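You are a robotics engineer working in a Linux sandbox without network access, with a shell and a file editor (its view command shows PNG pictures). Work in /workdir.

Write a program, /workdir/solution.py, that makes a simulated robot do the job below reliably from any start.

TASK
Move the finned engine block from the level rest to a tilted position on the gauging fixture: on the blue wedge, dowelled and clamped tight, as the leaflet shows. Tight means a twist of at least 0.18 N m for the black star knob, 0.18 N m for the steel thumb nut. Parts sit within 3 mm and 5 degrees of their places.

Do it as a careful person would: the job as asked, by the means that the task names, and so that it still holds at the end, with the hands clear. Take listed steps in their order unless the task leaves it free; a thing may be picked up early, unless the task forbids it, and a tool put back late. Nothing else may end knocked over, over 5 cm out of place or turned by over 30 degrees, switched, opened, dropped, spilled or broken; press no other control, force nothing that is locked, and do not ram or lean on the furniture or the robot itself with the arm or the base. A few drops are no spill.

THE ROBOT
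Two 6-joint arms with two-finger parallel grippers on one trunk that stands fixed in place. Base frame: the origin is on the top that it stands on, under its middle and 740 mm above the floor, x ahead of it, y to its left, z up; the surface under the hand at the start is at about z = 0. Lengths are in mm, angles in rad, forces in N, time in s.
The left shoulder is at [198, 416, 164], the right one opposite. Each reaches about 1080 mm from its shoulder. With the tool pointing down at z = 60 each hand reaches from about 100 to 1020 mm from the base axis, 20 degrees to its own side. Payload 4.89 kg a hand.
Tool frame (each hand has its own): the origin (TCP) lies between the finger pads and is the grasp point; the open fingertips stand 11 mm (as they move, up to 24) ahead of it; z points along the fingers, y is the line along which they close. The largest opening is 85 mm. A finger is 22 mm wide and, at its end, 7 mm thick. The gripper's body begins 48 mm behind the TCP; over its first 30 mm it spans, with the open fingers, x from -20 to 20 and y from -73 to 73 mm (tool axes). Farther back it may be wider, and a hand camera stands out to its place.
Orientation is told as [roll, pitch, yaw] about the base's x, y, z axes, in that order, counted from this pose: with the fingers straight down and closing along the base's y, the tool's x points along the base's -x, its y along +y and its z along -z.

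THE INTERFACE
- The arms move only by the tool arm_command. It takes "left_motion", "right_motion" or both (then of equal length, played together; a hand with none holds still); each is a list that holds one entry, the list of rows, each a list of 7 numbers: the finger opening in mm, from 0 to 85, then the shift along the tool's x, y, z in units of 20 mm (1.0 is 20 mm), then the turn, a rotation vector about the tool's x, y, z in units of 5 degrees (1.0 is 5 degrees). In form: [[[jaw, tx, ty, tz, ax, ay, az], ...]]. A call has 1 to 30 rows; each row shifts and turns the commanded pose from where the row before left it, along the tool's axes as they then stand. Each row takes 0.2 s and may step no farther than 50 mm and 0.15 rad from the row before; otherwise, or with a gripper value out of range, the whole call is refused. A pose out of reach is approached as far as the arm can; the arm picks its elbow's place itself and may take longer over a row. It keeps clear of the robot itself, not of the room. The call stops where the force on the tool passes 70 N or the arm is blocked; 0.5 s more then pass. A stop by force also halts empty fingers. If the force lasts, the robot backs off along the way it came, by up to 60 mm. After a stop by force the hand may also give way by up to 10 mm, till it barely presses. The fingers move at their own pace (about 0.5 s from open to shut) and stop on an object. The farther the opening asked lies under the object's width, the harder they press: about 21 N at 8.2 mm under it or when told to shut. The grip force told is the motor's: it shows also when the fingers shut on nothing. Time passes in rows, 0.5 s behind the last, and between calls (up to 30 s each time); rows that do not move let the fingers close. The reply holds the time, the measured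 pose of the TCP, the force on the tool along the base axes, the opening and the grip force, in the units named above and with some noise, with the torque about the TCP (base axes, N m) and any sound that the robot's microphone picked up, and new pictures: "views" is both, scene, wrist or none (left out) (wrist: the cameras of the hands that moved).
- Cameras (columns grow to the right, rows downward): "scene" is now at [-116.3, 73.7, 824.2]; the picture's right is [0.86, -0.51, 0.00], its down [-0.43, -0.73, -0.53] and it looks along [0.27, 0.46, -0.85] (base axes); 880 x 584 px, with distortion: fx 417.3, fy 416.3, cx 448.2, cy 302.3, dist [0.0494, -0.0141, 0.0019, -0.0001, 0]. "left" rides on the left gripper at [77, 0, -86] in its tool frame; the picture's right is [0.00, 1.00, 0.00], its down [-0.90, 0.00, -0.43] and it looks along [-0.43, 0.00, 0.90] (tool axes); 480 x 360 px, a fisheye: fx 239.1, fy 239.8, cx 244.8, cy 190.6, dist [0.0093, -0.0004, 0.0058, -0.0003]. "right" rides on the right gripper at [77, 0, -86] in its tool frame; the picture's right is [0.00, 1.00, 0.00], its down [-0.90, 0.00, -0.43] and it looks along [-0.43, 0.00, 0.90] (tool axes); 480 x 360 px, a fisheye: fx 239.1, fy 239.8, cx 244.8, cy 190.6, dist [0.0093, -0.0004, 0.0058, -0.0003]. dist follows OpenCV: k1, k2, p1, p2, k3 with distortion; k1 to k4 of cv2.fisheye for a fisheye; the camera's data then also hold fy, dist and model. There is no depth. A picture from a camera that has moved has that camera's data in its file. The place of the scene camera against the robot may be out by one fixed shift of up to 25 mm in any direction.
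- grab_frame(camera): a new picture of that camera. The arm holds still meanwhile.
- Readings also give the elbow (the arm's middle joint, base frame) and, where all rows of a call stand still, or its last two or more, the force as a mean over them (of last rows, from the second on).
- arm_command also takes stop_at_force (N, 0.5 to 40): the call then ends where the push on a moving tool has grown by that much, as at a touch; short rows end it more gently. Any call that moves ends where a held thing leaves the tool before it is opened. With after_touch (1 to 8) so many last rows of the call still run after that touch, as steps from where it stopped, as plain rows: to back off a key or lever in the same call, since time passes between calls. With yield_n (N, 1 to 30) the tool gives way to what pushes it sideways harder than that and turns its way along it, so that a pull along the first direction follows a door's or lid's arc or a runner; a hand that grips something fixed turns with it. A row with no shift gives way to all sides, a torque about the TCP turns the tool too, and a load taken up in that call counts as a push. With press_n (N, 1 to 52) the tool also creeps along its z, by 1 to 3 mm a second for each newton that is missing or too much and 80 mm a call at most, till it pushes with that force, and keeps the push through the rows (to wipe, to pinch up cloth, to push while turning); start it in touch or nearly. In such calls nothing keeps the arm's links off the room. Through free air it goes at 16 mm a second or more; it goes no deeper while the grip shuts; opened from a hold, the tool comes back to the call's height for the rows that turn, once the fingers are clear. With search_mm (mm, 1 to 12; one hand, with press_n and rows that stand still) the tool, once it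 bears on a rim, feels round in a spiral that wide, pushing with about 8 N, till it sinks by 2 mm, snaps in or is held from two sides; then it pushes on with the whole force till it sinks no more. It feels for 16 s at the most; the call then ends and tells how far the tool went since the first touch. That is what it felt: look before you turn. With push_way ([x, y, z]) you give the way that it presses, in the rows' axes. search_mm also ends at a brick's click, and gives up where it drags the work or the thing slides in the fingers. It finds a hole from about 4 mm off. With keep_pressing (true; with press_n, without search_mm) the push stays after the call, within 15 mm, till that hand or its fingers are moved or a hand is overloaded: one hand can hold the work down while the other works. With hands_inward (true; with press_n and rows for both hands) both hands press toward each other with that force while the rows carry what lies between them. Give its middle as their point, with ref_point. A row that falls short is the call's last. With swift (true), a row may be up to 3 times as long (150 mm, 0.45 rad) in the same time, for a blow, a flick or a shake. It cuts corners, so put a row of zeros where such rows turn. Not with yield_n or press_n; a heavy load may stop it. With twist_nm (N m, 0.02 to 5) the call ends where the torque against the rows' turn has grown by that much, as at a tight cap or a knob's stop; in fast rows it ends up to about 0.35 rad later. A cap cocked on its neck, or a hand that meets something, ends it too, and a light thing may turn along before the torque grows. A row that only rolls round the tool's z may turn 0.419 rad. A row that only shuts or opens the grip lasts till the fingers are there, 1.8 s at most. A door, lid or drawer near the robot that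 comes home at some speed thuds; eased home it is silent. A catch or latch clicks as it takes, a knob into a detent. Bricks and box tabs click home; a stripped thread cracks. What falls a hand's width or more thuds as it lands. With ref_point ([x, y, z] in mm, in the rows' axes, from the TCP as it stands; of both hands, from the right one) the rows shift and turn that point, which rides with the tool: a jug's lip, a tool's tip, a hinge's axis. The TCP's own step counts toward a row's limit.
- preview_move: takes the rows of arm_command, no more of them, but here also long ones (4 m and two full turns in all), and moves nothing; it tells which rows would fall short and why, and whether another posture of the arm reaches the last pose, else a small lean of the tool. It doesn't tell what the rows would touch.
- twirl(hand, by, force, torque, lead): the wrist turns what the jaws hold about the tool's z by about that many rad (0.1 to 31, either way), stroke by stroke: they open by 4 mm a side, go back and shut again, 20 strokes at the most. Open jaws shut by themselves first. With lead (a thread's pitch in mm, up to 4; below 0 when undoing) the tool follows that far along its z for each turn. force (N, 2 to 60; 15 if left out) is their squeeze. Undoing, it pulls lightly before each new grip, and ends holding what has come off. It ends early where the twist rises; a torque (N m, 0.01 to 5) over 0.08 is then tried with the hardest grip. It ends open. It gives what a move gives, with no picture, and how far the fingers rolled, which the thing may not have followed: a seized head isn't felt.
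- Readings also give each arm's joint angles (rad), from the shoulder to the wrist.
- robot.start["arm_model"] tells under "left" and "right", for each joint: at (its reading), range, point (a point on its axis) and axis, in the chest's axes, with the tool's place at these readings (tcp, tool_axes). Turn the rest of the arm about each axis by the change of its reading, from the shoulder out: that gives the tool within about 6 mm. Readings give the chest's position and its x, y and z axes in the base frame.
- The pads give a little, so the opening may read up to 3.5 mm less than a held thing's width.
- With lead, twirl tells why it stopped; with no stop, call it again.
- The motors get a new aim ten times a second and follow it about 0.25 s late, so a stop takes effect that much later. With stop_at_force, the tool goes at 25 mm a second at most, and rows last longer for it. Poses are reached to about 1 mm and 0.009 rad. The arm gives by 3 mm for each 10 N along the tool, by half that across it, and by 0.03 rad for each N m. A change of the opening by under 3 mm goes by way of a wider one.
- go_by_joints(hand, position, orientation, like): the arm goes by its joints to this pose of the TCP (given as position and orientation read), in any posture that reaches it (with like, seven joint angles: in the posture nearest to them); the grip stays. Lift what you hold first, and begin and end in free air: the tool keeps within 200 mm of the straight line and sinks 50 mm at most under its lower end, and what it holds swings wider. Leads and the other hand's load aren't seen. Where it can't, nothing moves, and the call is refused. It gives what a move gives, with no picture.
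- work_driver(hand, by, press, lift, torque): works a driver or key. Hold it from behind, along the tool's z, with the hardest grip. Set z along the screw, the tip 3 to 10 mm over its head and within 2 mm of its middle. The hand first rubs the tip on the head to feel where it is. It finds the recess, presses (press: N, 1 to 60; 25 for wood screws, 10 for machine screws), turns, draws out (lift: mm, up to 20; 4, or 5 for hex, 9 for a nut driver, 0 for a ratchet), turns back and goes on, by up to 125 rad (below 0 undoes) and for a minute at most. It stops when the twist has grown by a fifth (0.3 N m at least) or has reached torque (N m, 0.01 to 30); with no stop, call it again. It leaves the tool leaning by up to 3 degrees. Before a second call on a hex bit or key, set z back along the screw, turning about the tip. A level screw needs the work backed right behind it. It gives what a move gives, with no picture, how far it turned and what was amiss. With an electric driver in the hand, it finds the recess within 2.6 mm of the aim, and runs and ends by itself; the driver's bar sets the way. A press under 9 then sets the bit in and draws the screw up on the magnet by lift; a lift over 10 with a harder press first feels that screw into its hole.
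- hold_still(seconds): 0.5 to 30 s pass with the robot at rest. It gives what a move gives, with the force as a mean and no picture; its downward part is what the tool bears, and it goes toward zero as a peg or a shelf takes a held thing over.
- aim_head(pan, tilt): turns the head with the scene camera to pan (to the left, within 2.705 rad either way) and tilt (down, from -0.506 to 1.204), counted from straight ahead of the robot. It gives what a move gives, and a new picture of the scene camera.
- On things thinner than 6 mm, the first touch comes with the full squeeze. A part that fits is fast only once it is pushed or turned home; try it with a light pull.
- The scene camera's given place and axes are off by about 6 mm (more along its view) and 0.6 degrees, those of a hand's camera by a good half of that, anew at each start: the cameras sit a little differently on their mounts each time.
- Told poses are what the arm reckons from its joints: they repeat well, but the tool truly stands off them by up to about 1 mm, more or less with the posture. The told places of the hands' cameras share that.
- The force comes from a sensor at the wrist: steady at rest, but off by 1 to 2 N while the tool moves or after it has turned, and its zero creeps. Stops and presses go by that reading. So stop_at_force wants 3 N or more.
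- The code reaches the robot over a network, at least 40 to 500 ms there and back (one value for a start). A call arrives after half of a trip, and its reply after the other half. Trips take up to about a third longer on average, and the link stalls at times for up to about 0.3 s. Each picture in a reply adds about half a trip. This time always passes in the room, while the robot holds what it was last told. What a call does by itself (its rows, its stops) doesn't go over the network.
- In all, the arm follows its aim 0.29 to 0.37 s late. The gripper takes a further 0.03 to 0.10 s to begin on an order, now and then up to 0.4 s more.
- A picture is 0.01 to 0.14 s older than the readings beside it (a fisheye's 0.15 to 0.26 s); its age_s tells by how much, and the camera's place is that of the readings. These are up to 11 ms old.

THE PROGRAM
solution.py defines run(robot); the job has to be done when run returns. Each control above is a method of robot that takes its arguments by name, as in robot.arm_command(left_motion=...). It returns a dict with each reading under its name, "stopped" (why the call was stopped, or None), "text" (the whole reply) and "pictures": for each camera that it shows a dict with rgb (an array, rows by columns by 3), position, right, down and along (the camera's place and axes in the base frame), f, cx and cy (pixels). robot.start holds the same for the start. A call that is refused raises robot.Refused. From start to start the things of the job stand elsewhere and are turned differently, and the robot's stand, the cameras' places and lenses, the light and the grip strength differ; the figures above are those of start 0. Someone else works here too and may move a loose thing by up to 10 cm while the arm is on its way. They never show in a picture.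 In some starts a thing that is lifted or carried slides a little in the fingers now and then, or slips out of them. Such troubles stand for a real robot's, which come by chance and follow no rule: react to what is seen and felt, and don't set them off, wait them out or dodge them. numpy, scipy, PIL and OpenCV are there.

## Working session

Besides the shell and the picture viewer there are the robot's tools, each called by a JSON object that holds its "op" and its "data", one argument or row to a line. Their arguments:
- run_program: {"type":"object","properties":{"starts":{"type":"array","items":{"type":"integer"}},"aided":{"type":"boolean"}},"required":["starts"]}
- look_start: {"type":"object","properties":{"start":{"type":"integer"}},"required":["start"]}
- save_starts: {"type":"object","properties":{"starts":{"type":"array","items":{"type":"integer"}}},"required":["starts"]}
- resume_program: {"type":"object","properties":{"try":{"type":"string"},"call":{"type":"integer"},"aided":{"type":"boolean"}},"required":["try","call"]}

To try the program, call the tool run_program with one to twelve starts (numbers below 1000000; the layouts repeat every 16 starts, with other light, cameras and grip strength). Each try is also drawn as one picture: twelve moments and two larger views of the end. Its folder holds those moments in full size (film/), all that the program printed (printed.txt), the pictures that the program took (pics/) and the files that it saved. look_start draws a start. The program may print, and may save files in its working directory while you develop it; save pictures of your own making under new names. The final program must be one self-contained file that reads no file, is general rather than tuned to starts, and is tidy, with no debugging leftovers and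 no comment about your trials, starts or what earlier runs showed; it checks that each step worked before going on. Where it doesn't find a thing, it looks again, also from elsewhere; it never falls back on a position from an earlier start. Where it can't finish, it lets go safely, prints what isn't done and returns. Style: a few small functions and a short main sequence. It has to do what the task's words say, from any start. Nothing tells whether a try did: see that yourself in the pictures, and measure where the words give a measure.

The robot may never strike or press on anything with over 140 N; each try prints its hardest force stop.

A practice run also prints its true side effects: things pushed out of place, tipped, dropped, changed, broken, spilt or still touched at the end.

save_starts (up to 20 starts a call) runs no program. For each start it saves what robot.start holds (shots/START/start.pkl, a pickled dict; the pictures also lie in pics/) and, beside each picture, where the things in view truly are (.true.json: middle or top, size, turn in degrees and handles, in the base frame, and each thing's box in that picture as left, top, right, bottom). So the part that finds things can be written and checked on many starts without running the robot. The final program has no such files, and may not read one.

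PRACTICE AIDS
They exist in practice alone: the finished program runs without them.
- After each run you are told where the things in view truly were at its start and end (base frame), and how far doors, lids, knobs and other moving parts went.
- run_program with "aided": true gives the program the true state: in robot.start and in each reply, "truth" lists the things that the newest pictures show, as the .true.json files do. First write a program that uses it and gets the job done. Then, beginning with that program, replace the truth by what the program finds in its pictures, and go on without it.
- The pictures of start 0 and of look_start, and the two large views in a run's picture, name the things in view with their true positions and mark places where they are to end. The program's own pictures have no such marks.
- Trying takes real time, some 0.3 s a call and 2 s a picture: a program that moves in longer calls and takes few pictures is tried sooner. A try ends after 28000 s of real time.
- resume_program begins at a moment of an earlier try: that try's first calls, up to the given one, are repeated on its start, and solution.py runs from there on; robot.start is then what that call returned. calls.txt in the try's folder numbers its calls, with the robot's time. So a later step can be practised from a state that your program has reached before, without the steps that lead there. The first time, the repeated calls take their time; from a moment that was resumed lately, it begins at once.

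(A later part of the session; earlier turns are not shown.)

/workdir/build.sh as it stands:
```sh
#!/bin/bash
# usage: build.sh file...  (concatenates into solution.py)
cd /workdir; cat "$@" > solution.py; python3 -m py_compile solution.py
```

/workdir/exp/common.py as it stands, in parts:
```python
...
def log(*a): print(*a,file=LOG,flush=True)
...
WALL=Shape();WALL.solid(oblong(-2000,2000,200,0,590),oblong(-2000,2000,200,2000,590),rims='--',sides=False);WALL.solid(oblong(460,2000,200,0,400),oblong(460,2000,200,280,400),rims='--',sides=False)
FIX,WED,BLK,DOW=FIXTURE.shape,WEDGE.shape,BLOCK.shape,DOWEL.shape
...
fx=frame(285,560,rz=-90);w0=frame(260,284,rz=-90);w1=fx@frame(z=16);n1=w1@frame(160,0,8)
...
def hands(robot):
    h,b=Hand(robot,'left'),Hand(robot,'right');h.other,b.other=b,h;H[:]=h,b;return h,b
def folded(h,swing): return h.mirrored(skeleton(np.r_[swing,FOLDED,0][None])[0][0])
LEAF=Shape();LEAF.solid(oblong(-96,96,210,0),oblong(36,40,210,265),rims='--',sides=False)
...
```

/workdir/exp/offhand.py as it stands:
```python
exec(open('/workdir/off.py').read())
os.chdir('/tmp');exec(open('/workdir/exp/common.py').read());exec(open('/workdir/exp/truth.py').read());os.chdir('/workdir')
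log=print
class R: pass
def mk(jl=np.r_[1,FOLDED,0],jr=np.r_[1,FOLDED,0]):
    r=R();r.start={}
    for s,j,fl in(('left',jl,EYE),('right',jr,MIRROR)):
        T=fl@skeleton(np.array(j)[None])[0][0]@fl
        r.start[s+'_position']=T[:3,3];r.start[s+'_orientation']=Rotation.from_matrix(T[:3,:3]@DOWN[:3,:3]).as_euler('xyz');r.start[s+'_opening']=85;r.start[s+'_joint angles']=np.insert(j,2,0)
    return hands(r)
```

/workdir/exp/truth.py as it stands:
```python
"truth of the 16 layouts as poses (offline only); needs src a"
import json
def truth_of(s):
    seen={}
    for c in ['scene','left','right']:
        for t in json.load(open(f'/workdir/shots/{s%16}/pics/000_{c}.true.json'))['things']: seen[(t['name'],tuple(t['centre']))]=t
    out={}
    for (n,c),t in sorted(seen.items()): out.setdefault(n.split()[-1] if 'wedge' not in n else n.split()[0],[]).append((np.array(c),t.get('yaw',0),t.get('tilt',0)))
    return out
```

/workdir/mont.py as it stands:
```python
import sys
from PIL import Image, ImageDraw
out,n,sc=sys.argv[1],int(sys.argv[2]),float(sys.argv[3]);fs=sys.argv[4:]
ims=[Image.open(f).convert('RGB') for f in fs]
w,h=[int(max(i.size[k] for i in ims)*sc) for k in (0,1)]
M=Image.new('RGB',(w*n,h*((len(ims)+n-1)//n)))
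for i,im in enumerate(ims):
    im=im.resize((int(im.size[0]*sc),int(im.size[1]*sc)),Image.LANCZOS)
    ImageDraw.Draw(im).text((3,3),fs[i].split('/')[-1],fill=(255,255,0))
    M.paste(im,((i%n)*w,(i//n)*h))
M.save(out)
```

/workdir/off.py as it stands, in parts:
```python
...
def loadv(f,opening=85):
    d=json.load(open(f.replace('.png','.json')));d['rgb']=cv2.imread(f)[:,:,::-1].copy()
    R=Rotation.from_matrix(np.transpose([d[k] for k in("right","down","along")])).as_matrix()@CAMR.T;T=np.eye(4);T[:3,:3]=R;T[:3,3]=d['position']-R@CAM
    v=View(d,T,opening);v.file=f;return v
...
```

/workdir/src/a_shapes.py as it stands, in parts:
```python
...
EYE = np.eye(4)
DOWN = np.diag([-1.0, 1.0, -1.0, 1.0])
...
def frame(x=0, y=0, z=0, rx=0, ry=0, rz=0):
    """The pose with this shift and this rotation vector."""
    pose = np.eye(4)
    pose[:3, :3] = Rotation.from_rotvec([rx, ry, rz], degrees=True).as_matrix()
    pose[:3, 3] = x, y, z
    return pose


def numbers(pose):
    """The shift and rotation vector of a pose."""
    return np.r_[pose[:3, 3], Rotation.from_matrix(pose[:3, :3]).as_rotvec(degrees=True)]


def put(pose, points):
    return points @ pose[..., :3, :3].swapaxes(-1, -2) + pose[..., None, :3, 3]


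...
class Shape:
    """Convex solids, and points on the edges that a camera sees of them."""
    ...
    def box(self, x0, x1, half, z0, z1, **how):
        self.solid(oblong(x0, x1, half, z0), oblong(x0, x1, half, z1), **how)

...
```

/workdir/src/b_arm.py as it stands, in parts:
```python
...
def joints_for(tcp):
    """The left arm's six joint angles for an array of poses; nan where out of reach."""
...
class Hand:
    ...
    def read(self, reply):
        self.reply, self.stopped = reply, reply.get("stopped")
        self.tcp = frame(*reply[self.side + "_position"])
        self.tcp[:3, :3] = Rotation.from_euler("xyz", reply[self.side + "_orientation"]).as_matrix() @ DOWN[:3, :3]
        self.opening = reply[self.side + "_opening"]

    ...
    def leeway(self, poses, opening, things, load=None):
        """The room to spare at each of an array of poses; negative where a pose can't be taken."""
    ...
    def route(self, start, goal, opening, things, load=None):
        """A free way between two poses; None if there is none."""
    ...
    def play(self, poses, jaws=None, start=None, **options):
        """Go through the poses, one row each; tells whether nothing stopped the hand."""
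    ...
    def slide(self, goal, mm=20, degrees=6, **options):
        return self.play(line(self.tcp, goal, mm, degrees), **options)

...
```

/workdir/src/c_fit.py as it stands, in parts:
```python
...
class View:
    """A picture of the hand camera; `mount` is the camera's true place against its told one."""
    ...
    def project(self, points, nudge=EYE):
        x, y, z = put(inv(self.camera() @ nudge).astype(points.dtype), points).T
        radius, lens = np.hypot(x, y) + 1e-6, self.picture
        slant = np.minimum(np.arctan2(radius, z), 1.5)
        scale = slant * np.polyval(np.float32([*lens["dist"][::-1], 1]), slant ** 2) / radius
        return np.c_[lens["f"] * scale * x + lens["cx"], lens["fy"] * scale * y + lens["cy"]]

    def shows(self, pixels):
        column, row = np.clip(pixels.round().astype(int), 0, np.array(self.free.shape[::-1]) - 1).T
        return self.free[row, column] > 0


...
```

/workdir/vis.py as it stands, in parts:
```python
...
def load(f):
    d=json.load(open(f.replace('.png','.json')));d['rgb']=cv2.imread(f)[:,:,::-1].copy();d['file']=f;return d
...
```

```bash
cd /workdir
ls runs/004_start15/pics runs/005_start15/pics | grep png | tr '\n' ' '; cat lib.py | head -20; python3 - <<'E'
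import pickle
for s in range(16):
    d=pickle.load(open(f'/workdir/shots/{s}/start.pkl','rb'));print(s,d['left_position'],d['left_orientation'],d['right_position'],d['head pan, tilt'])
E
```

```text
000_left.png 000_right.png 000_scene.png 001_scene.png 003_right.png 005_right.png 008_right.png 010_right.png 012_right.png 015_right.png 017_right.png 019_right.png 022_right.png 024_right.png 000_left.png 000_right.png 000_scene.png 004_right.png 009_right.png 014_right.png 019_right.png 024_right.png 029_right.png 034_right.png 039_right.png 044_right.png 049_right.png 054_right.png 059_right.png 064_right.png 069_right.png 074_right.png 079_right.png 084_right.png 089_right.png 093_right.png 098_right.png 103_right.png import numpy as np, cv2
from scipy.spatial.transform import Rotation as Rot
R0=np.diag([-1.,1,-1])
def ori2R(o): return Rot.from_euler('xyz',o).as_matrix()@R0
def R2ori(R): return Rot.from_matrix(R@R0).as_euler('xyz')
def rz(a): return Rot.from_euler('z',a).as_matrix()
def ry(a): return Rot.from_euler('y',a).as_matrix()
def rx(a): return Rot.from_euler('x',a).as_matrix()
CAM=np.array([77.,0,-86]); 
CAMR=np.array([[0,1,0],[-0.9019,0,-0.4318],[-0.4318,0,0.9019]]).T
class Arm:
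    def __init__(s,robot,hand):
        s.r=robot;s.h=hand;s.last=robot.start;s.jaw=min(85,robot.start[hand+'_opening']);s.sync()
    def sync(s):
        s.p=np.array(s.last[s.h+'_position'],float);s.R=ori2R(s.last[s.h+'_orientation'])
    def rows(s,p,R,jaw=None,step=45,astep=0.14,p0=None,R0_=None):
        jaw=s.jaw if jaw is None else jaw
        p0=s.p if p0 is None else p0; Ra=s.R if R0_ is None else R0_
        rv=Rot.from_matrix(Ra.T@R).as_rotvec()
        n=max(1,int(np.ceil(max(np.linalg.norm(p-p0)/step,np.linalg.norm(rv)/astep))))
0 [207.7, 918.7, 255.4] [0.0, 0.0, 0.0] [387.7, 25.5, 321.3] [1.035, 1.007]
1 [207.8, 916.1, 321.0] [0.0, 0.0, 0.0] [473.0, 42.9, 284.1] [0.846, 1.147]
2 [208.2, 915.5, 282.7] [-0.001, 0.0, 0.0] [475.1, 1.8, 292.5] [1.04, 0.956]
3 [349.9, 899.6, 354.1] [0.0, 0.0, 0.0] [387.0, 36.5, 313.4] [0.881, 1.047]
4 [345.0, 840.3, 293.3] [0.0, 0.0, 0.0] [473.3, 38.0, 275.8] [0.735, 0.967]
5 [346.1, 843.8, 339.8] [0.0, 0.0, 0.0] [388.3, 22.7, 323.3] [0.955, 0.941]
6 [207.2, 920.4, 297.1] [-0.002, 0.0, 0.0] [473.8, 32.3, 250.1] [0.798, 1.122]
7 [208.2, 914.5, 317.7] [0.0, 0.0, 0.0] [467.0, 87.1, 334.7] [0.733, 0.995]
8 [346.5, 845.3, 306.2] [0.0, 0.0, 0.0] [381.5, 73.6, 359.1] [0.588, 0.897]
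9 [206.8, 924.7, 276.1] [0.0, 0.0, 0.0] [384.5, 54.9, 288.9] [1.044, 1.068]
10 [207.9, 920.7, 304.9] [0.002, 0.0, -0.002] [387.1, 38.1, 322.4] [0.745, 0.944]
11 [207.9, 912.3, 353.2] [0.002, 0.0, 0.0] [474.3, 27.1, 280.5] [0.522, 1.154]
12 [206.2, 928.5, 326.4] [0.0, 0.0, 0.0] [386.8, 38.2, 357.3] [0.548, 1.105]
13 [207.3, 915.8, 276.3] [0.0, 0.0, 0.0] [473.8, 30.9, 297.6] [0.902, 1.058]
14 [207.6, 914.8, 317.2] [0.0, 0.0, 0.0] [473.2, 30.8, 255.4] [0.635, 1.058]
15 [208.3, 914.3, 346.8] [0.0, 0.0, -0.002] [473.7, 32.2, 277.7] [0.216, 1.045]
```

```bash
cd /workdir; python3 mont.py pics/m.png 4 0.5 runs/004_start15/pics/0{03,05,08,10,12,15,17,19}_right.png
```

```text
(no output)
```

View /workdir/pics/m.png

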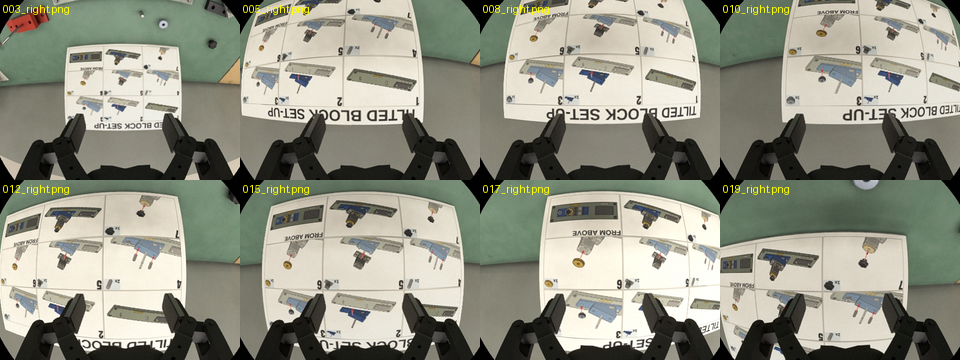

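```bash
cd /workdir; cat > /tmp/cov.py <<'E'
import os;os.environ['SRC']='abcd'
exec(open('/workdir/exp/offhand.py').read())
h,b=mk()
print(numbers(folded(h,1.0)),numbers(folded(b,1.0)))
v0=loadv('runs/028_start2/pics/403_left.png')
S=[(190,930,10,0),(400,950,0,0),(260,740,-10,0),(450,720,0,0),(380,500,0,0),(380,300,0,0),(280,120,0,0),(430,0,0,0),(320,-200,0,0)]
X,Y=np.meshgrid(np.arange(-40,760,10.),np.arange(-450,1250,10.),indexing='ij');P=np.c_[X.ravel(),Y.ravel(),0*X.ravel()]
cnt=np.zeros(len(P));Ts=[]
SL=Shape();SL.box(-900,1500,1500,-50,80,rims='--',sides=False);SL.box(400,1500,1500,0,270,rims='--',sides=False)
for x,y,yaw,lean in S:
    T=frame(x,y,310,rz=yaw)@frame(ry=10)@DOWN;Ts.append(T)
    print((x,y),h.leeway(T[None],85,[(SL,EYE)]),joints_for(T))
    pic=dict(v0.picture);C=T@inv(v0.tcp)@v0.told;pic.update(position=C[:3,3],right=C[:3,0],down=C[:3,1],along=C[:3,2])
    v=View(pic,T,85);r=P-C[:3,3];cnt+=v.shows(v.project(P))&(-r[:,2]/norm(r,axis=1)>.7)
for a,c in zip(Ts,Ts[1:]):
    p=h.route(a,c,85,[(SL,EYE)]);print(None if p is None else len(p),end=' ')
cnt=cnt.reshape(X.shape).astype(int)
print()
for i in range(0,80,5): print('%4d'%X[i,0],''.join(str(c) for c in cnt[i,::3]))
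E
python3 /tmp/cov.py
```

```text
[  25.86  225.53  571.19  -86.3  -157.96    0.  ] [  25.86 -225.53  571.19   86.3  -157.96   -0.  ]
(190, 930) [20.] [-1.5   0.09  1.57  1.62  1.74 -1.32]
(400, 950) [20.] [-1.15  0.35  1.23  1.52  1.73 -1.15]
(260, 740) [20.] [-1.26 -0.29  1.91  1.6   1.74 -1.43]
(450, 720) [20.] [-0.86  0.04  1.6   1.53  1.7  -0.86]
(380, 500) [20.] [-0.59 -0.35  1.92  1.43  1.67 -0.58]
(380, 300) [20.] [-0.04 -0.32  1.89  1.4   1.58 -0.04]
(280, 120) [20.] [ 0.51 -0.28  1.87  1.44  1.49  0.5 ]
(430, 0) [20.] [0.57 0.19 1.42 1.47 1.48 0.56]
(320, -200) [20.] [0.92 0.45 1.09 1.43 1.43 0.91]
7 8 7 8 6 7 6 8 
 -40 000000000111000000000000000112111222222211111111111111111
  10 111000001111111222221111111122211222222222222222222221111
  60 111111122222222333222222211222222333222233322222222222111
 110 111112332222223333334434443445445444544444443332343333222
 160 111122333333344444455544444455556556665455555444444333222
 210 111222333333444444455554444655555566666555555544444433222
 260 112222333333444444555554445665555566666555555544444443222
 310 112222333333444444555554445665555566666555555544444432112
 360 112222333333444444555544445565554456666544555544444441111
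 410 112222233333334444455544435555443455666444455444444442111
 460 111122223332333344455444434454433455555444554334444332111
 510 001122222222233333334444423443324445543444553333443321111
 560 000222221122233332223343332433322245533223433222222200011
 610 001122211122222222223222222233321122222222322111222100000
 660 000001111122211111122111112222221122221112222111111110000
 710 000000000111111111111211111222111122211112222111111110000
```

```bash
cd /workdir; cat > exp/s1.py <<'E'
import json
SLAB=Shape();SLAB.box(-900,1500,1500,-50,80,rims='--',sides=False);SLAB.box(400,1500,1500,0,270,rims='--',sides=False)
SURVEY=[(190,930),(400,950),(450,720),(260,740),(380,500),(380,300),(280,120),(430,0),(320,-200)]
TILTS=[(0,EYE)]+[(l,frame(rx=l*np.cos(a),ry=l*np.sin(a))) for l in (12,24,36) for a in np.arange(8)*np.pi/4]
def travel(h,T,things):
    p=h.route(h.tcp,T,h.opening,things)
    if p is None: log('no route',numbers(T));return False
    h.play(np.concatenate([p,p[-1:]]));return True
def look_at(h,point,d,yaw,things,lean=0):
    C=[(abs(l-lean)/4+abs(dy)/10,frame(*point)@t@frame(rz=yaw+dy)@DOWN@frame(z=-d)) for l,t in TILTS for dy in (0,-20,20,-45,45)]
    P=np.array([c[1] for c in C]);L=h.leeway(P,85,things);sc=np.minimum(L,15)-[c[0] for c in C]
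    for i in np.argsort(-sc)[:4]:
        if L[i]>8 and travel(h,P[i],things): return True
    return False
def run(robot):
    h,b=hands(robot);out=[];truth={}
    def shot(tag):
        r=robot.grab_frame(camera='left');h.read(r)
        for t in r['truth']: truth.setdefault(t['name'],{})[tuple(np.round(np.array(t['centre'])/15))]=t
        out.append(dict(tag=tag,tcp=h.tcp.tolist(),opening=h.opening,truth=r['truth'],position=list(map(float,r['pictures']['left']['position']))));json.dump(out,open('views.json','w'))
    b.slide(frame(z=max(0,330-b.tcp[2,3]))@b.tcp,40);travel(b,folded(b,1),[(SLAB,EYE)])
    for x,y in SURVEY:
        travel(h,frame(x,y,310,ry=10)@DOWN,[(SLAB,EYE)]);shot('survey')
    one=lambda n:list(truth[n].values())[0]
    c=one('blue tilt wedge')['centre'];fx=frame(c[0]+25,c[1]+373,rz=-90);lf=one('leaflet');bl=one('finned engine block')
    B=Shape();B.box(-60,60,60,0,bl['foot_top_z'][1])
    S=Shape();S.box(-900,1500,1500,-50,40,rims='--',sides=False)
    TH=[(S,EYE),(WALL,fx),(LEAF,frame(*lf['centre'][:2],rz=lf['yaw']+90)),(B,frame(*bl['centre'][:2])),(WED,fx@frame(276,-25)),(WED,fx@frame(276,80))]
    for yaw,lean in ((-135,0),(-45,0),(45,0),(135,0),(90,30),(-30,30)):
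        if look_at(h,put(fx,np.array([[60,0,16]]))[0],130,yaw,TH,lean): shot('fixture')
    for yaw in (-60,60):
        if look_at(h,bl['centre'],130,yaw,TH): shot('block')
    for n in ('steel dowel','steel thumb nut','brass clamp disc','black star knob'):
        for t in list(truth.get(n,{}).values())[:2]:
            if look_at(h,t['centre'],75,0,TH): shot(n)
    travel(h,frame(380,500,310,ry=10)@DOWN,TH);shot('end')
E
./build.sh src/a_shapes.py src/b_arm.py src/d_parts.py exp/common.py exp/s1.py
```

```text
(no output)
```

{"op": "run_program", "data": {
  "starts": [16,17],
  "aided": true
}}

```text
start 16: the program crashed; ended at 7 s after 4 calls; force stops 0; side effects: none; picture: runs/029_start16/film.png
truly, at the start (base frame, mm): blue tilt wedge middle [260.0, 187.0, 50.0], turned -90.0 degrees; steel dowel middle [388.0, 710.0, 18.0], turned -152.0 degrees; steel dowel middle [359.0, 919.0, 18.0], turned -111.0 degrees; finned engine block middle [187.0, 635.0, 49.0], turned 42.0 degrees; brass clamp disc middle [176.0, 858.0, 8.0], turned 133.0 degrees; steel thumb nut middle [429.0, 890.0, 9.0], turned 172.0 degrees; black star knob middle [411.0, 653.0, 13.0], turned -5.0 degrees; hinge pin middle [385.0, -63.0, 47.0], turned -90.0 degrees; red tilt wedge middle [365.0, 194.0, 58.0], turned -90.0 degrees; nylon washer middle [320.0, -37.0, 21.0], turned -90.0 degrees; dowel holder middle [330.0, 840.0, 8.0], turned -90.0 degrees; nylon washer middle [320.0, -89.0, 21.0], turned -90.0 degrees; flanged bush middle [255.0, -37.0, 18.0], turned -90.0 degrees; hinge pin middle [385.0, -167.0, 47.0], turned -90.0 degrees; peg board middle [320.0, -115.0, 13.0], turned -90.0 degrees; red locking cap middle [320.0, -141.0, 18.0],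 turned 0.0 degrees
truly, at the end (base frame, mm): blue tilt wedge middle [260.0, 187.0, 50.0], turned -90.0 degrees; steel dowel middle [359.0, 919.0, 18.0], turned -111.0 degrees; finned engine block middle [187.0, 635.0, 49.0], turned 42.0 degrees; brass clamp disc middle [176.0, 858.0, 8.0], turned 133.0 degrees; steel thumb nut middle [429.0, 890.0, 9.0], turned 172.0 degrees; black star knob middle [411.0, 653.0, 13.0], turned -5.0 degrees; dowel holder middle [330.0, 840.0, 8.0], turned -90.0 degrees
Traceback (most recent call last):
  File "solution.py", line 583, in run
    travel(h,frame(x,y,310,ry=10)@DOWN,[(SLAB,EYE)]);shot('survey')
                                                     ~~~~^^^^^^^^^^
  File "solution.py", line 578, in shot
    r=robot.grab_frame(camera='left');h.read(r)
                                      ~~~~~~^^^
  File "solution.py", line 355, in read
    self.tcp = frame(*reply[self.side + "_position"])
                      ~~~~~^^^^^^^^^^^^^^^^^^^^^^^^^
KeyError: 'left_position'

start 17: the program crashed; ended at 8 s after 4 calls; force stops 0; side effects: none; picture: runs/029_start17/film.png
truly, at the start (base frame, mm): blue tilt wedge middle [260.0, 187.0, 50.0], turned -90.0 degrees; steel dowel middle [496.0, 904.0, 18.0], turned 91.0 degrees; steel dowel middle [451.0, 708.0, 18.0], turned 122.0 degrees; finned engine block middle [231.0, 825.0, 28.0], turned 39.0 degrees; brass clamp disc middle [421.0, 641.0, 8.0], turned -38.0 degrees; steel thumb nut middle [256.0, 890.0, 9.0], turned -83.0 degrees; black star knob middle [156.0, 908.0, 13.0], turned 110.0 degrees; hinge pin middle [385.0, -63.0, 47.0], turned -90.0 degrees; dowel holder middle [330.0, 840.0, 8.0], turned -90.0 degrees; nylon washer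 middle [320.0, -37.0, 21.0], turned -90.0 degrees; red tilt wedge middle [365.0, 194.0, 58.0], turned -90.0 degrees; nylon washer middle [320.0, -89.0, 21.0], turned -90.0 degrees; hinge pin middle [385.0, -167.0, 47.0], turned -90.0 degrees; flanged bush middle [255.0, -37.0, 18.0], turned -90.0 degrees; peg board middle [320.0, -115.0, 13.0], turned -90.0 degrees; red locking cap middle [320.0, -141.0, 18.0], turned 0.0 degrees
truly, at the end (base frame, mm): blue tilt wedge middle [260.0, 187.0, 50.0], turned -90.0 degrees; steel dowel middle [496.0, 904.0, 18.0], turned 91.0 degrees; finned engine block middle [231.0, 825.0, 28.0], turned 39.0 degrees; brass clamp disc middle [421.0, 641.0, 8.0], turned -38.0 degrees; steel thumb nut middle [256.0, 890.0, 9.0], turned -83.0 degrees; black star knob middle [156.0, 908.0, 13.0], turned 110.0 degrees; dowel holder middle [330.0, 840.0, 8.0], turned -90.0 degrees
Traceback (most recent call last):
  File "solution.py", line 583, in run
    travel(h,frame(x,y,310,ry=10)@DOWN,[(SLAB,EYE)]);shot('survey')
                                                     ~~~~^^^^^^^^^^
  File "solution.py", line 578, in shot
    r=robot.grab_frame(camera='left');h.read(r)
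                                      ~~~~~~^^^
  File "solution.py", line 355, in read
    self.tcp = frame(*reply[self.side + "_position"])
                      ~~~~~^^^^^^^^^^^^^^^^^^^^^^^^^
KeyError: 'left_position'
```

```bash
cd /workdir; cat runs/0*_start1[67]/log.txt; ls runs | tail -2; ls runs/*_start16/pics | grep png | tr '\n' ' '
```

```text
029_start16
029_start17
000_left.png 000_right.png 000_scene.png 005_left.png 
```

```bash
cd /workdir; sed -i "s/r=robot.grab_frame(camera='left');h.read(r)/r=robot.grab_frame(camera='left');log(list(r)) if not out else 0/" exp/s1.py; ./build.sh src/a_shapes.py src/b_arm.py src/d_parts.py exp/common.py exp/s1.py; cat runs/029_start16/pics/005_left.json; ls runs/029_start16
```

```text
{"position": [128.9, 928.8, 408.1], "right": [-0.0028, 1.0, 0.0003], "down": [0.9639, 0.0026, 0.2663], "along": [0.2663, 0.001, -0.9639], "f": 239.1, "cx": 244.8, "cy": 190.6, "fy": 239.8, "dist": [0.0093, -0.0004, 0.0058, -0.0003], "model": "fisheye", "age_s": 0.221}calls.txt
film
film.png
log.txt
pics
printed.txt
solution.py
```

{"op": "run_program", "data": {
  "starts": [16,17],
  "aided": true
}}

```text
start 16: the program ran to its end; ended at 80 s after 49 calls; force stops 0; side effects: none; picture: runs/030_start16/film.png
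truly, at the start (base frame, mm): blue tilt wedge middle [260.0, 187.0, 50.0], turned -90.0 degrees; steel dowel middle [388.0, 710.0, 18.0], turned -152.0 degrees; steel dowel middle [359.0, 919.0, 18.0], turned -111.0 degrees; finned engine block middle [187.0, 635.0, 49.0], turned 42.0 degrees; brass clamp disc middle [176.0, 858.0, 8.0], turned 133.0 degrees; steel thumb nut middle [429.0, 890.0, 9.0], turned 172.0 degrees; black star knob middle [411.0, 653.0, 13.0], turned -5.0 degrees; hinge pin middle [385.0, -63.0, 47.0], turned -90.0 degrees; red tilt wedge middle [365.0, 194.0, 58.0], turned -90.0 degrees; nylon washer middle [320.0, -37.0, 21.0], turned -90.0 degrees; dowel holder middle [330.0, 840.0, 8.0], turned -90.0 degrees; nylon washer middle [320.0, -89.0, 21.0], turned -90.0 degrees; flanged bush middle [255.0, -37.0, 18.0], turned -90.0 degrees; hinge pin middle [385.0, -167.0, 47.0], turned -90.0 degrees; peg board middle [320.0, -115.0, 13.0], turned -90.0 degrees; red locking cap middle [320.0, -141.0, 18.0], turned 0.0 degrees
truly, at the end (base frame, mm): blue tilt wedge middle [260.0, 187.0, 50.0], turned -90.0 degrees; steel dowel middle [388.0, 710.0, 18.0], turned -152.0 degrees; steel dowel middle [359.0, 919.0, 18.0], turned -111.0 degrees; finned engine block middle [187.0, 635.0, 49.0], turned 42.0 degrees; brass clamp disc middle [176.0, 858.0, 8.0], turned 133.0 degrees; steel thumb nut middle [429.0, 890.0, 9.0], turned 172.0 degrees; black star knob middle [411.0, 653.0, 13.0], turned -5.0 degrees; leaflet middle [588.0, 437.0, 133.0], turned -84.0 degrees; red tilt wedge middle [365.0, 194.0, 58.0], turned -90.0 degrees

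start 17: the program ran to its end; ended at 80 s after 49 calls; force stops 0; side effects: none; picture: runs/030_start17/film.png
truly, at the start (base frame, mm): blue tilt wedge middle [260.0, 187.0, 50.0], turned -90.0 degrees; steel dowel middle [496.0, 904.0, 18.0], turned 91.0 degrees; steel dowel middle [451.0, 708.0, 18.0], turned 122.0 degrees; finned engine block middle [231.0, 825.0, 28.0], turned 39.0 degrees; brass clamp disc middle [421.0, 641.0, 8.0], turned -38.0 degrees; steel thumb nut middle [256.0, 890.0, 9.0], turned -83.0 degrees; black star knob middle [156.0, 908.0, 13.0], turned 110.0 degrees; hinge pin middle [385.0, -63.0, 47.0], turned -90.0 degrees; dowel holder middle [330.0, 840.0, 8.0], turned -90.0 degrees; nylon washer middle [320.0, -37.0, 21.0], turned -90.0 degrees; red tilt wedge middle [365.0, 194.0, 58.0], turned -90.0 degrees; nylon washer middle [320.0, -89.0, 21.0], turned -90.0 degrees; hinge pin middle [385.0, -167.0, 47.0], turned -90.0 degrees; flanged bush middle [255.0, -37.0, 18.0], turned -90.0 degrees; peg board middle [320.0, -115.0, 13.0], turned -90.0 degrees; red locking cap middle [320.0, -141.0, 18.0], turned 0.0 degrees
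truly, at the end (base frame, mm): blue tilt wedge middle [260.0, 187.0, 50.0], turned -90.0 degrees; steel dowel middle [496.0, 904.0, 18.0], turned 91.0 degrees; steel dowel middle [451.0, 708.0, 18.0], turned 122.0 degrees; finned engine block middle [231.0, 825.0, 28.0], turned 39.0 degrees; brass clamp disc middle [421.0, 641.0, 8.0], turned -38.0 degrees; steel thumb nut middle [256.0, 890.0, 9.0], turned -83.0 degrees; black star knob middle [156.0, 908.0, 13.0], turned 110.0 degrees; leaflet middle [597.0, 573.0, 133.0], turned -91.0 degrees; red tilt wedge middle [365.0, 194.0, 58.0], turned -90.0 degrees
```

```bash
cd /workdir; cat runs/030_start1[67]/log.txt; ls runs/030_start16/pics | grep png | tr '\n' ' '
```

```text
['stopped', 'text', 'taken', 'truth', 'pictures']
['stopped', 'text', 'taken', 'truth', 'pictures']
000_left.png 000_right.png 000_scene.png 005_left.png 007_left.png 010_left.png 012_left.png 015_left.png 017_left.png 019_left.png 022_left.png 024_left.png 028_left.png 031_left.png 033_left.png 036_left.png 038_left.png 041_left.png 043_left.png 046_left.png 048_left.png 051_left.png 053_left.png 056_left.png 058_left.png 061_left.png 
```

```bash
cd /workdir; python3 mont.py pics/m.png 3 1 runs/030_start16/pics/0{05,07,10,12,15,17,19,22,24}_left.png
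```

```text
(no output)
```

View /workdir/pics/m.png

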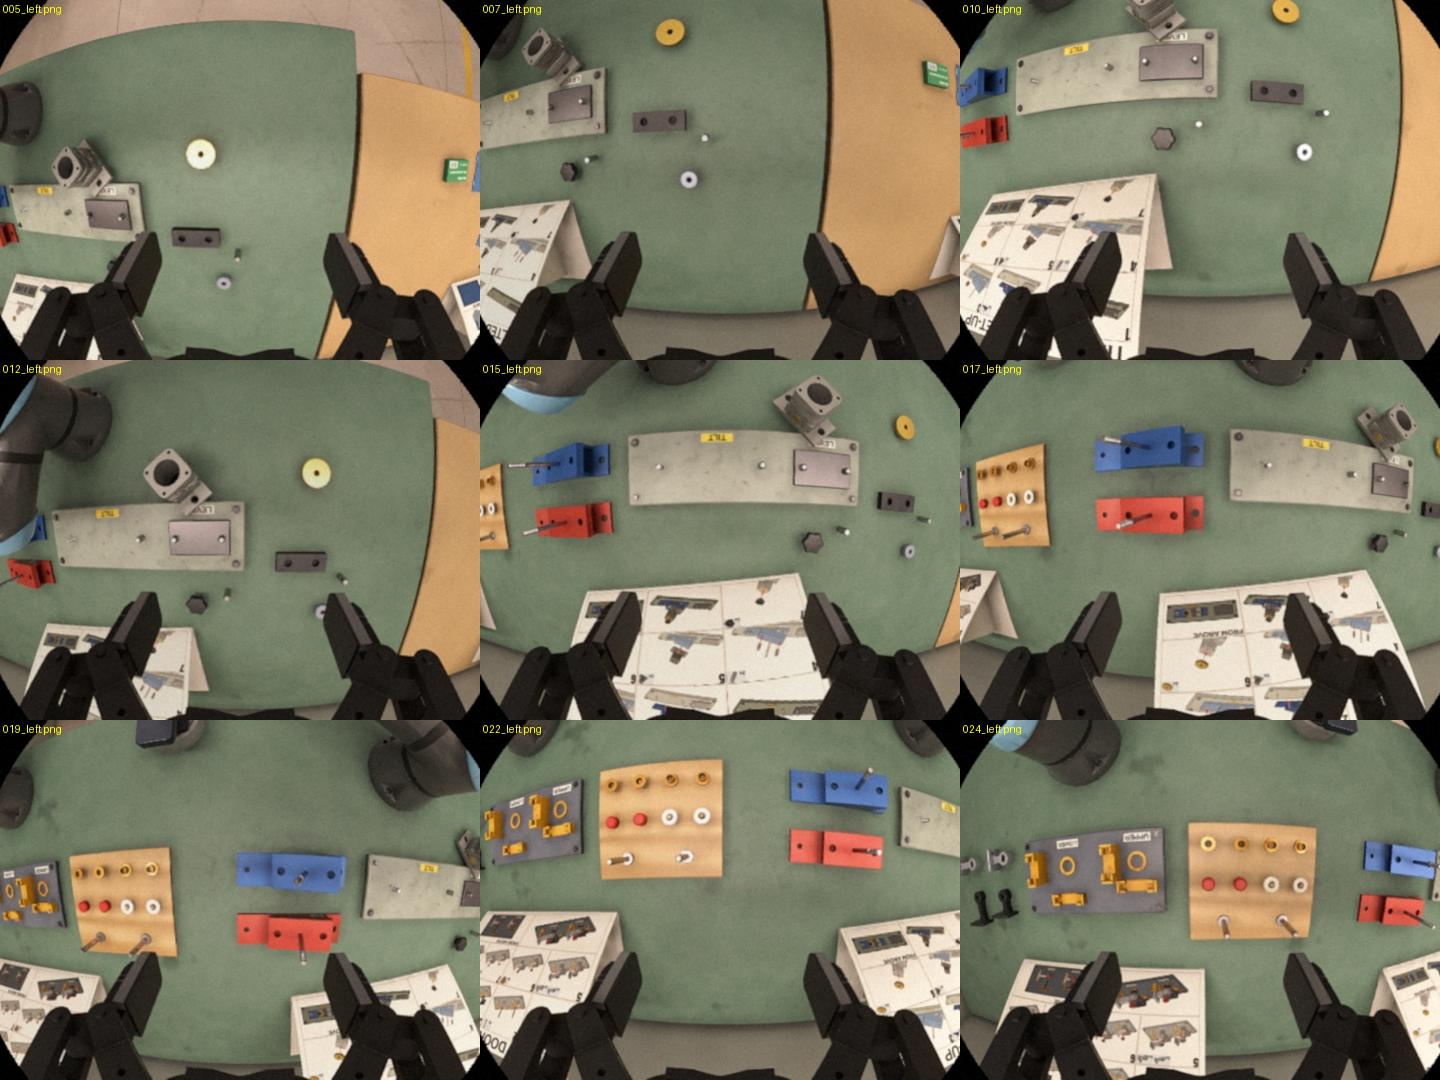

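{"op": "run_program", "data": {
  "starts": [18,19,20,22,24,26,27,28,31],
  "aided": true
}}

```text
start 18: the program ran to its end; ended at 76 s after 49 calls; force stops 0; side effects: none; picture: runs/031_start18/film.png
truly, at the start (base frame, mm): blue tilt wedge middle [260.0, 187.0, 50.0], turned -90.0 degrees; steel dowel middle [163.0, 714.0, 18.0], turned -36.0 degrees; steel dowel middle [195.0, 674.0, 18.0], turned 22.0 degrees; finned engine block middle [384.0, 658.0, 39.0], turned 87.0 degrees; brass clamp disc middle [205.0, 791.0, 8.0], turned 100.0 degrees; steel thumb nut middle [193.0, 894.0, 9.0], turned -135.0 degrees; black star knob middle [504.0, 749.0, 13.0], turned 162.0 degrees; hinge pin middle [385.0, -63.0, 47.0], turned -90.0 degrees; nylon washer middle [320.0, -37.0, 21.0], turned -90.0 degrees; red tilt wedge middle [365.0, 194.0, 58.0], turned -90.0 degrees; nylon washer middle [320.0, -89.0, 21.0], turned -90.0 degrees; dowel holder middle [330.0, 840.0, 8.0], turned -90.0 degrees; flanged bush middle [255.0, -37.0, 18.0], turned -90.0 degrees; hinge pin middle [385.0, -167.0, 47.0], turned -90.0 degrees; flanged bush middle [255.0, -89.0, 18.0], turned -90.0 degrees; peg board middle [320.0, -115.0, 13.0], turned -90.0 degrees
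truly, at the end (base frame, mm): blue tilt wedge middle [260.0, 187.0, 50.0], turned -90.0 degrees; steel dowel middle [163.0, 714.0, 18.0], turned -36.0 degrees; steel dowel middle [195.0, 674.0, 18.0], turned 22.0 degrees; finned engine block middle [384.0, 658.0, 39.0], turned 87.0 degrees; brass clamp disc middle [205.0, 791.0, 8.0], turned 100.0 degrees; steel thumb nut middle [193.0, 894.0, 9.0], turned -135.0 degrees; black star knob middle [504.0, 749.0, 13.0], turned 162.0 degrees; leaflet middle [546.0, 481.0, 133.0], turned -96.0 degrees; red tilt wedge middle [365.0, 194.0, 58.0], turned -90.0 degrees

start 19: the program ran to its end; ended at 101 s after 49 calls; force stops 0; side effects: none; picture: runs/031_start19/film.png
truly, at the start (base frame, mm): blue tilt wedge middle [260.0, 187.0, 50.0], turned -90.0 degrees; steel dowel middle [189.0, 632.0, 18.0], turned 123.0 degrees; steel dowel middle [222.0, 800.0, 18.0], turned -53.0 degrees; finned engine block middle [280.0, 692.0, 63.0], turned 142.0 degrees; brass clamp disc middle [403.0, 949.0, 8.0], turned 78.0 degrees; steel thumb nut middle [187.0, 870.0, 9.0], turned 82.0 degrees; black star knob middle [84.0, 720.0, 13.0], turned -105.0 degrees; dowel holder middle [330.0, 840.0, 8.0], turned -90.0 degrees; hinge pin middle [385.0, -63.0, 47.0], turned -90.0 degrees; nylon washer middle [320.0, -37.0, 21.0], turned -90.0 degrees; nylon washer middle [320.0, -89.0, 21.0], turned -90.0 degrees; flanged bush middle [255.0, -37.0, 18.0], turned -90.0 degrees; hinge pin middle [385.0, -167.0, 47.0], turned -90.0 degrees; red locking cap middle [320.0, -141.0, 18.0], turned 0.0 degrees; peg board middle [320.0, -115.0, 13.0], turned -90.0 degrees; flanged bush middle [255.0, -89.0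, 18.0], turned -90.0 degrees
truly, at the end (base frame, mm): blue tilt wedge middle [260.0, 187.0, 50.0], turned -90.0 degrees; steel dowel middle [189.0, 632.0, 18.0], turned 123.0 degrees; steel dowel middle [222.0, 800.0, 18.0], turned -53.0 degrees; finned engine block middle [280.0, 692.0, 63.0], turned 142.0 degrees; brass clamp disc middle [403.0, 949.0, 8.0], turned 78.0 degrees; steel thumb nut middle [187.0, 870.0, 9.0], turned 82.0 degrees; black star knob middle [84.0, 720.0, 13.0], turned -105.0 degrees; leaflet middle [550.0, 426.0, 133.0], turned -90.0 degrees; red tilt wedge middle [365.0, 194.0, 58.0], turned -90.0 degrees

start 20: the program ran to its end; ended at 87 s after 47 calls; force stops 0; side effects: none; picture: runs/031_start20/film.png
truly, at the start (base frame, mm): blue tilt wedge middle [260.0, 187.0, 50.0], turned -90.0 degrees; steel dowel middle [167.0, 551.0, 18.0], turned -80.0 degrees; steel dowel middle [96.0, 815.0, 18.0], turned -149.0 degrees; finned engine block middle [261.0, 454.0, 55.0], turned -68.0 degrees; brass clamp disc middle [158.0, 776.0, 8.0], turned -163.0 degrees; steel thumb nut middle [499.0, 737.0, 9.0], turned 52.0 degrees; black star knob middle [170.0, 624.0, 13.0], turned 51.0 degrees; dowel holder middle [330.0, 840.0, 8.0], turned -90.0 degrees; hinge pin middle [385.0, -63.0, 47.0], turned -90.0 degrees; nylon washer middle [320.0, -37.0, 21.0], turned -90.0 degrees; nylon washer middle [320.0, -89.0, 21.0], turned -90.0 degrees; flanged bush middle [255.0, -37.0, 18.0], turned -90.0 degrees; hinge pin middle [385.0, -167.0, 47.0], turned -90.0 degrees; red locking cap middle [320.0, -141.0, 18.0], turned 0.0 degrees; flanged bush middle [255.0, -89.0, 18.0], turned -90.0 degrees;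 peg board middle [320.0, -115.0, 13.0], turned -90.0 degrees
truly, at the end (base frame, mm): blue tilt wedge middle [260.0, 187.0, 50.0], turned -90.0 degrees; steel dowel middle [167.0, 551.0, 18.0], turned -80.0 degrees; steel dowel middle [96.0, 815.0, 18.0], turned -149.0 degrees; finned engine block middle [262.0, 455.0, 55.0], turned -68.0 degrees; brass clamp disc middle [158.0, 776.0, 8.0], turned -163.0 degrees; steel thumb nut middle [499.0, 737.0, 9.0], turned 52.0 degrees; black star knob middle [170.0, 624.0, 13.0], turned 51.0 degrees; leaflet middle [530.0, 404.0, 133.0], turned -93.0 degrees; red tilt wedge middle [365.0, 194.0, 58.0], turned -90.0 degrees

start 22: the program ran to its end; ended at 97 s after 50 calls; force stops 0; side effects: none; picture: runs/031_start22/film.png
truly, at the start (base frame, mm): blue tilt wedge middle [210.0, 187.0, 50.0], turned -90.0 degrees; steel dowel middle [226.0, 963.0, 18.0], turned 96.0 degrees; steel dowel middle [389.0, 600.0, 18.0], turned 68.0 degrees; finned engine block middle [441.0, 760.0, 28.0], turned -86.0 degrees; brass clamp disc middle [75.0, 765.0, 8.0], turned -72.0 degrees; steel thumb nut middle [504.0, 825.0, 9.0], turned 38.0 degrees; black star knob middle [301.0, 848.0, 13.0], turned 117.0 degrees; hinge pin middle [335.0, -63.0, 47.0], turned -90.0 degrees; nylon washer middle [270.0, -37.0, 21.0], turned -90.0 degrees; red tilt wedge middle [315.0, 194.0, 58.0], turned -90.0 degrees; nylon washer middle [270.0, -89.0, 21.0], turned -90.0 degrees; hinge pin middle [335.0, -167.0, 47.0], turned -90.0 degrees; flanged bush middle [205.0, -37.0, 18.0], turned -90.0 degrees; peg board middle [270.0, -115.0, 13.0], turned -90.0 degrees; red locking cap middle [270.0, -141.0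, 18.0], turned 0.0 degrees; flanged bush middle [205.0, -89.0, 18.0], turned -90.0 degrees
truly, at the end (base frame, mm): blue tilt wedge middle [210.0, 187.0, 50.0], turned -90.0 degrees; steel dowel middle [226.0, 963.0, 18.0], turned 96.0 degrees; steel dowel middle [389.0, 600.0, 18.0], turned 68.0 degrees; finned engine block middle [441.0, 760.0, 28.0], turned -86.0 degrees; brass clamp disc middle [75.0, 765.0, 8.0], turned -72.0 degrees; steel thumb nut middle [504.0, 825.0, 9.0], turned 38.0 degrees; black star knob middle [301.0, 848.0, 13.0], turned 117.0 degrees; leaflet middle [565.0, 513.0, 133.0], turned -87.0 degrees; dowel holder middle [341.0, 752.0, 8.0], turned -78.0 degrees; red tilt wedge middle [315.0, 194.0, 58.0], turned -90.0 degrees

start 24: the program ran to its end; ended at 60 s after 49 calls; force stops 0; side effects: none; picture: runs/031_start24/film.png
truly, at the start (base frame, mm): blue tilt wedge middle [260.0, 187.0, 50.0], turned -90.0 degrees; steel dowel middle [73.0, 735.0, 18.0], turned -146.0 degrees; steel dowel middle [356.0, 622.0, 18.0], turned -174.0 degrees; finned engine block middle [260.0, 488.0, 55.0], turned 0.0 degrees; brass clamp disc middle [403.0, 910.0, 8.0], turned 147.0 degrees; steel thumb nut middle [374.0, 982.0, 9.0], turned 61.0 degrees; black star knob middle [137.0, 773.0, 13.0], turned 111.0 degrees; hinge pin middle [385.0, -63.0, 47.0], turned -90.0 degrees; nylon washer middle [320.0, -37.0, 21.0], turned -90.0 degrees; nylon washer middle [320.0, -89.0, 21.0], turned -90.0 degrees; flanged bush middle [255.0, -37.0, 18.0], turned -90.0 degrees; hinge pin middle [385.0, -167.0, 47.0], turned -90.0 degrees; red tilt wedge middle [365.0, 194.0, 58.0], turned -90.0 degrees; flanged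 bush middle [255.0, -89.0, 18.0], turned -90.0 degrees; peg board middle [320.0, -115.0, 13.0], turned -90.0 degrees; red locking cap middle [320.0, -141.0, 18.0], turned 0.0 degrees
truly, at the end (base frame, mm): blue tilt wedge middle [260.0, 187.0, 50.0], turned -90.0 degrees; steel dowel middle [73.0, 735.0, 18.0], turned -146.0 degrees; steel dowel middle [356.0, 622.0, 18.0], turned -174.0 degrees; finned engine block middle [260.0, 488.0, 55.0], turned 0.0 degrees; brass clamp disc middle [403.0, 910.0, 8.0], turned 147.0 degrees; steel thumb nut middle [374.0, 982.0, 9.0], turned 61.0 degrees; black star knob middle [137.0, 773.0, 13.0], turned 111.0 degrees; leaflet middle [579.0, 549.0, 133.0], turned -92.0 degrees; dowel holder middle [330.0, 840.0, 8.0], turned -90.0 degrees

start 26: the program ran to its end; ended at 80 s after 49 calls; force stops 0; side effects: none; picture: runs/031_start26/film.png
truly, at the start (base frame, mm): blue tilt wedge middle [260.0, 187.0, 50.0], turned -90.0 degrees; steel dowel middle [123.0, 593.0, 18.0], turned -66.0 degrees; steel dowel middle [379.0, 550.0, 6.0], turned 102.0 degrees; finned engine block middle [272.0, 934.0, 39.0], turned 92.0 degrees; brass clamp disc middle [430.0, 608.0, 8.0], turned 159.0 degrees; steel thumb nut middle [102.0, 656.0, 9.0], turned 8.0 degrees; black star knob middle [186.0, 787.0, 13.0], turned 80.0 degrees; hinge pin middle [385.0, -63.0, 47.0], turned -90.0 degrees; dowel holder middle [330.0, 840.0, 8.0], turned -90.0 degrees; nylon washer middle [320.0, -37.0, 21.0], turned -90.0 degrees; hinge pin middle [385.0, -167.0, 47.0], turned -90.0 degrees; nylon washer middle [320.0, -89.0, 21.0], turned -90.0 degrees; red tilt wedge middle [365.0, 194.0, 58.0], turned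 -90.0 degrees; peg board middle [320.0, -115.0, 13.0], turned -90.0 degrees; red locking cap middle [320.0, -141.0, 18.0], turned 0.0 degrees; flanged bush middle [255.0, -37.0, 18.0], turned -90.0 degrees
truly, at the end (base frame, mm): blue tilt wedge middle [260.0, 187.0, 50.0], turned -90.0 degrees; steel dowel middle [123.0, 593.0, 18.0], turned -66.0 degrees; steel dowel middle [379.0, 550.0, 6.0], turned 102.0 degrees; finned engine block middle [272.0, 934.0, 39.0], turned 92.0 degrees; brass clamp disc middle [430.0, 608.0, 8.0], turned 159.0 degrees; steel thumb nut middle [102.0, 656.0, 9.0], turned 8.0 degrees; black star knob middle [186.0, 787.0, 13.0], turned 80.0 degrees; leaflet middle [583.0, 485.0, 133.0], turned -92.0 degrees; red tilt wedge middle [365.0, 194.0, 58.0], turned -90.0 degrees

start 27: the program ran to its end; ended at 78 s after 49 calls; force stops 0; side effects: none; picture: runs/031_start27/film.png
truly, at the start (base frame, mm): blue tilt wedge middle [260.0, 187.0, 50.0], turned -90.0 degrees; steel dowel middle [248.0, 897.0, 18.0], turned 103.0 degrees; steel dowel middle [397.0, 680.0, 18.0], turned -76.0 degrees; finned engine block middle [383.0, 481.0, 46.0], turned -80.0 degrees; brass clamp disc middle [134.0, 625.0, 8.0], turned -137.0 degrees; steel thumb nut middle [395.0, 609.0, 9.0], turned -148.0 degrees; black star knob middle [314.0, 949.0, 13.0], turned 8.0 degrees; hinge pin middle [385.0, -63.0, 47.0], turned -90.0 degrees; nylon washer middle [320.0, -37.0, 21.0], turned -90.0 degrees; dowel holder middle [330.0, 840.0, 8.0], turned -90.0 degrees; nylon washer middle [320.0, -89.0, 21.0], turned -90.0 degrees; flanged bush middle [255.0, -37.0, 18.0], turned -90.0 degrees; red tilt wedge middle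 [365.0, 194.0, 58.0], turned -90.0 degrees; hinge pin middle [385.0, -167.0, 47.0], turned -90.0 degrees; flanged bush middle [255.0, -89.0, 18.0], turned -90.0 degrees; peg board middle [320.0, -115.0, 13.0], turned -90.0 degrees
truly, at the end (base frame, mm): blue tilt wedge middle [260.0, 187.0, 50.0], turned -90.0 degrees; steel dowel middle [248.0, 897.0, 18.0], turned 103.0 degrees; steel dowel middle [397.0, 680.0, 18.0], turned -76.0 degrees; finned engine block middle [383.0, 481.0, 46.0], turned -80.0 degrees; brass clamp disc middle [134.0, 625.0, 8.0], turned -137.0 degrees; steel thumb nut middle [395.0, 609.0, 9.0], turned -148.0 degrees; black star knob middle [314.0, 949.0, 13.0], turned 8.0 degrees; leaflet middle [540.0, 503.0, 133.0], turned -90.0 degrees; red tilt wedge middle [365.0, 194.0, 58.0], turned -90.0 degrees

start 28: the program ran to its end; ended at 97 s after 49 calls; force stops 0; side effects: none; picture: runs/031_start28/film.png
truly, at the start (base frame, mm): blue tilt wedge middle [260.0, 187.0, 50.0], turned -90.0 degrees; steel dowel middle [143.0, 648.0, 18.0], turned -68.0 degrees; steel dowel middle [336.0, 928.0, 18.0], turned 142.0 degrees; finned engine block middle [419.0, 679.0, 28.0], turned -79.0 degrees; brass clamp disc middle [402.0, 916.0, 8.0], turned -147.0 degrees; steel thumb nut middle [121.0, 596.0, 9.0], turned 114.0 degrees; black star knob middle [436.0, 809.0, 13.0], turned -120.0 degrees; dowel holder middle [330.0, 840.0, 8.0], turned -90.0 degrees; hinge pin middle [385.0, -63.0, 47.0], turned -90.0 degrees; nylon washer middle [320.0, -37.0, 21.0], turned -90.0 degrees; red tilt wedge middle [365.0, 194.0, 58.0], turned -90.0 degrees; nylon washer middle [320.0, -89.0, 21.0], turned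 -90.0 degrees; flanged bush middle [255.0, -37.0, 18.0], turned -90.0 degrees; flanged bush middle [255.0, -89.0, 18.0], turned -90.0 degrees; hinge pin middle [385.0, -167.0, 47.0], turned -90.0 degrees; peg board middle [320.0, -115.0, 13.0], turned -90.0 degrees
truly, at the end (base frame, mm): blue tilt wedge middle [260.0, 187.0, 50.0], turned -90.0 degrees; steel dowel middle [143.0, 648.0, 18.0], turned -68.0 degrees; steel dowel middle [336.0, 928.0, 18.0], turned 142.0 degrees; finned engine block middle [419.0, 679.0, 28.0], turned -79.0 degrees; brass clamp disc middle [402.0, 916.0, 8.0], turned -147.0 degrees; steel thumb nut middle [121.0, 596.0, 9.0], turned 114.0 degrees; black star knob middle [436.0, 809.0, 13.0], turned -120.0 degrees; leaflet middle [606.0, 529.0, 133.0], turned -86.0 degrees; red tilt wedge middle [365.0, 194.0, 58.0], turned -90.0 degrees

start 31: the program ran to its end; ended at 82 s after 48 calls; force stops 0; side effects: none; picture: runs/031_start31/film.png
truly, at the start (base frame, mm): blue tilt wedge middle [260.0, -213.0, 50.0], turned -90.0 degrees; steel dowel middle [286.0, 558.0, 18.0], turned 63.0 degrees; steel dowel middle [397.0, 193.0, 18.0], turned 47.0 degrees; finned engine block middle [281.0, 473.0, 49.0], turned -142.0 degrees; brass clamp disc middle [97.0, 244.0, 8.0], turned -161.0 degrees; steel thumb nut middle [427.0, 264.0, 9.0], turned 146.0 degrees; black star knob middle [470.0, 487.0, 13.0], turned 170.0 degrees; dowel holder middle [330.0, 440.0, 8.0], turned -90.0 degrees; leaflet middle [614.0, 139.0, 133.0], turned -90.0 degrees; red tilt wedge middle [365.0, -206.0, 58.0], turned -90.0 degrees
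truly, at the end (base frame, mm): blue tilt wedge middle [260.0, -213.0, 50.0], turned -90.0 degrees; steel dowel middle [286.0, 558.0, 18.0], turned 63.0 degrees; steel dowel middle [397.0, 193.0, 18.0], turned 47.0 degrees; finned engine block middle [281.0, 473.0, 49.0], turned -142.0 degrees; brass clamp disc middle [97.0, 244.0, 8.0], turned -161.0 degrees; steel thumb nut middle [427.0, 264.0, 9.0], turned 146.0 degrees; black star knob middle [470.0, 487.0, 13.0], turned 170.0 degrees; dowel holder middle [330.0, 440.0, 8.0], turned -90.0 degrees
truly, parts that move: blue mailer right inner wall turns from 90 (shut) to 0 (open) degrees: 0 at the start, 0 to 0 on the way, 0 at the end; blue mailer right back ear turns from 90 (shut) to 0 (open) degrees: 0 at the start, 0 to 0 on the way, 0 at the end; blue mailer right wall top turns from 90 (shut) to 0 (open) degrees: 0 at the start, 0 to 0 on the way, 0 at the end; blue mailer right outer wall turns from 90 (shut) to 0 (open) degrees: -0 at the start, -0 to -0 on the way, -0 at the end; blue mailer right front ear turns from 90 (shut) to 0 (open) degrees: -0 at the start, -0 to -0 on the way, -0 at the end; blue mailer right lid wing turns from 90 (shut) to 0 (open) degrees: 0 at the start, 0 to 0 on the way, 0 at the end
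```

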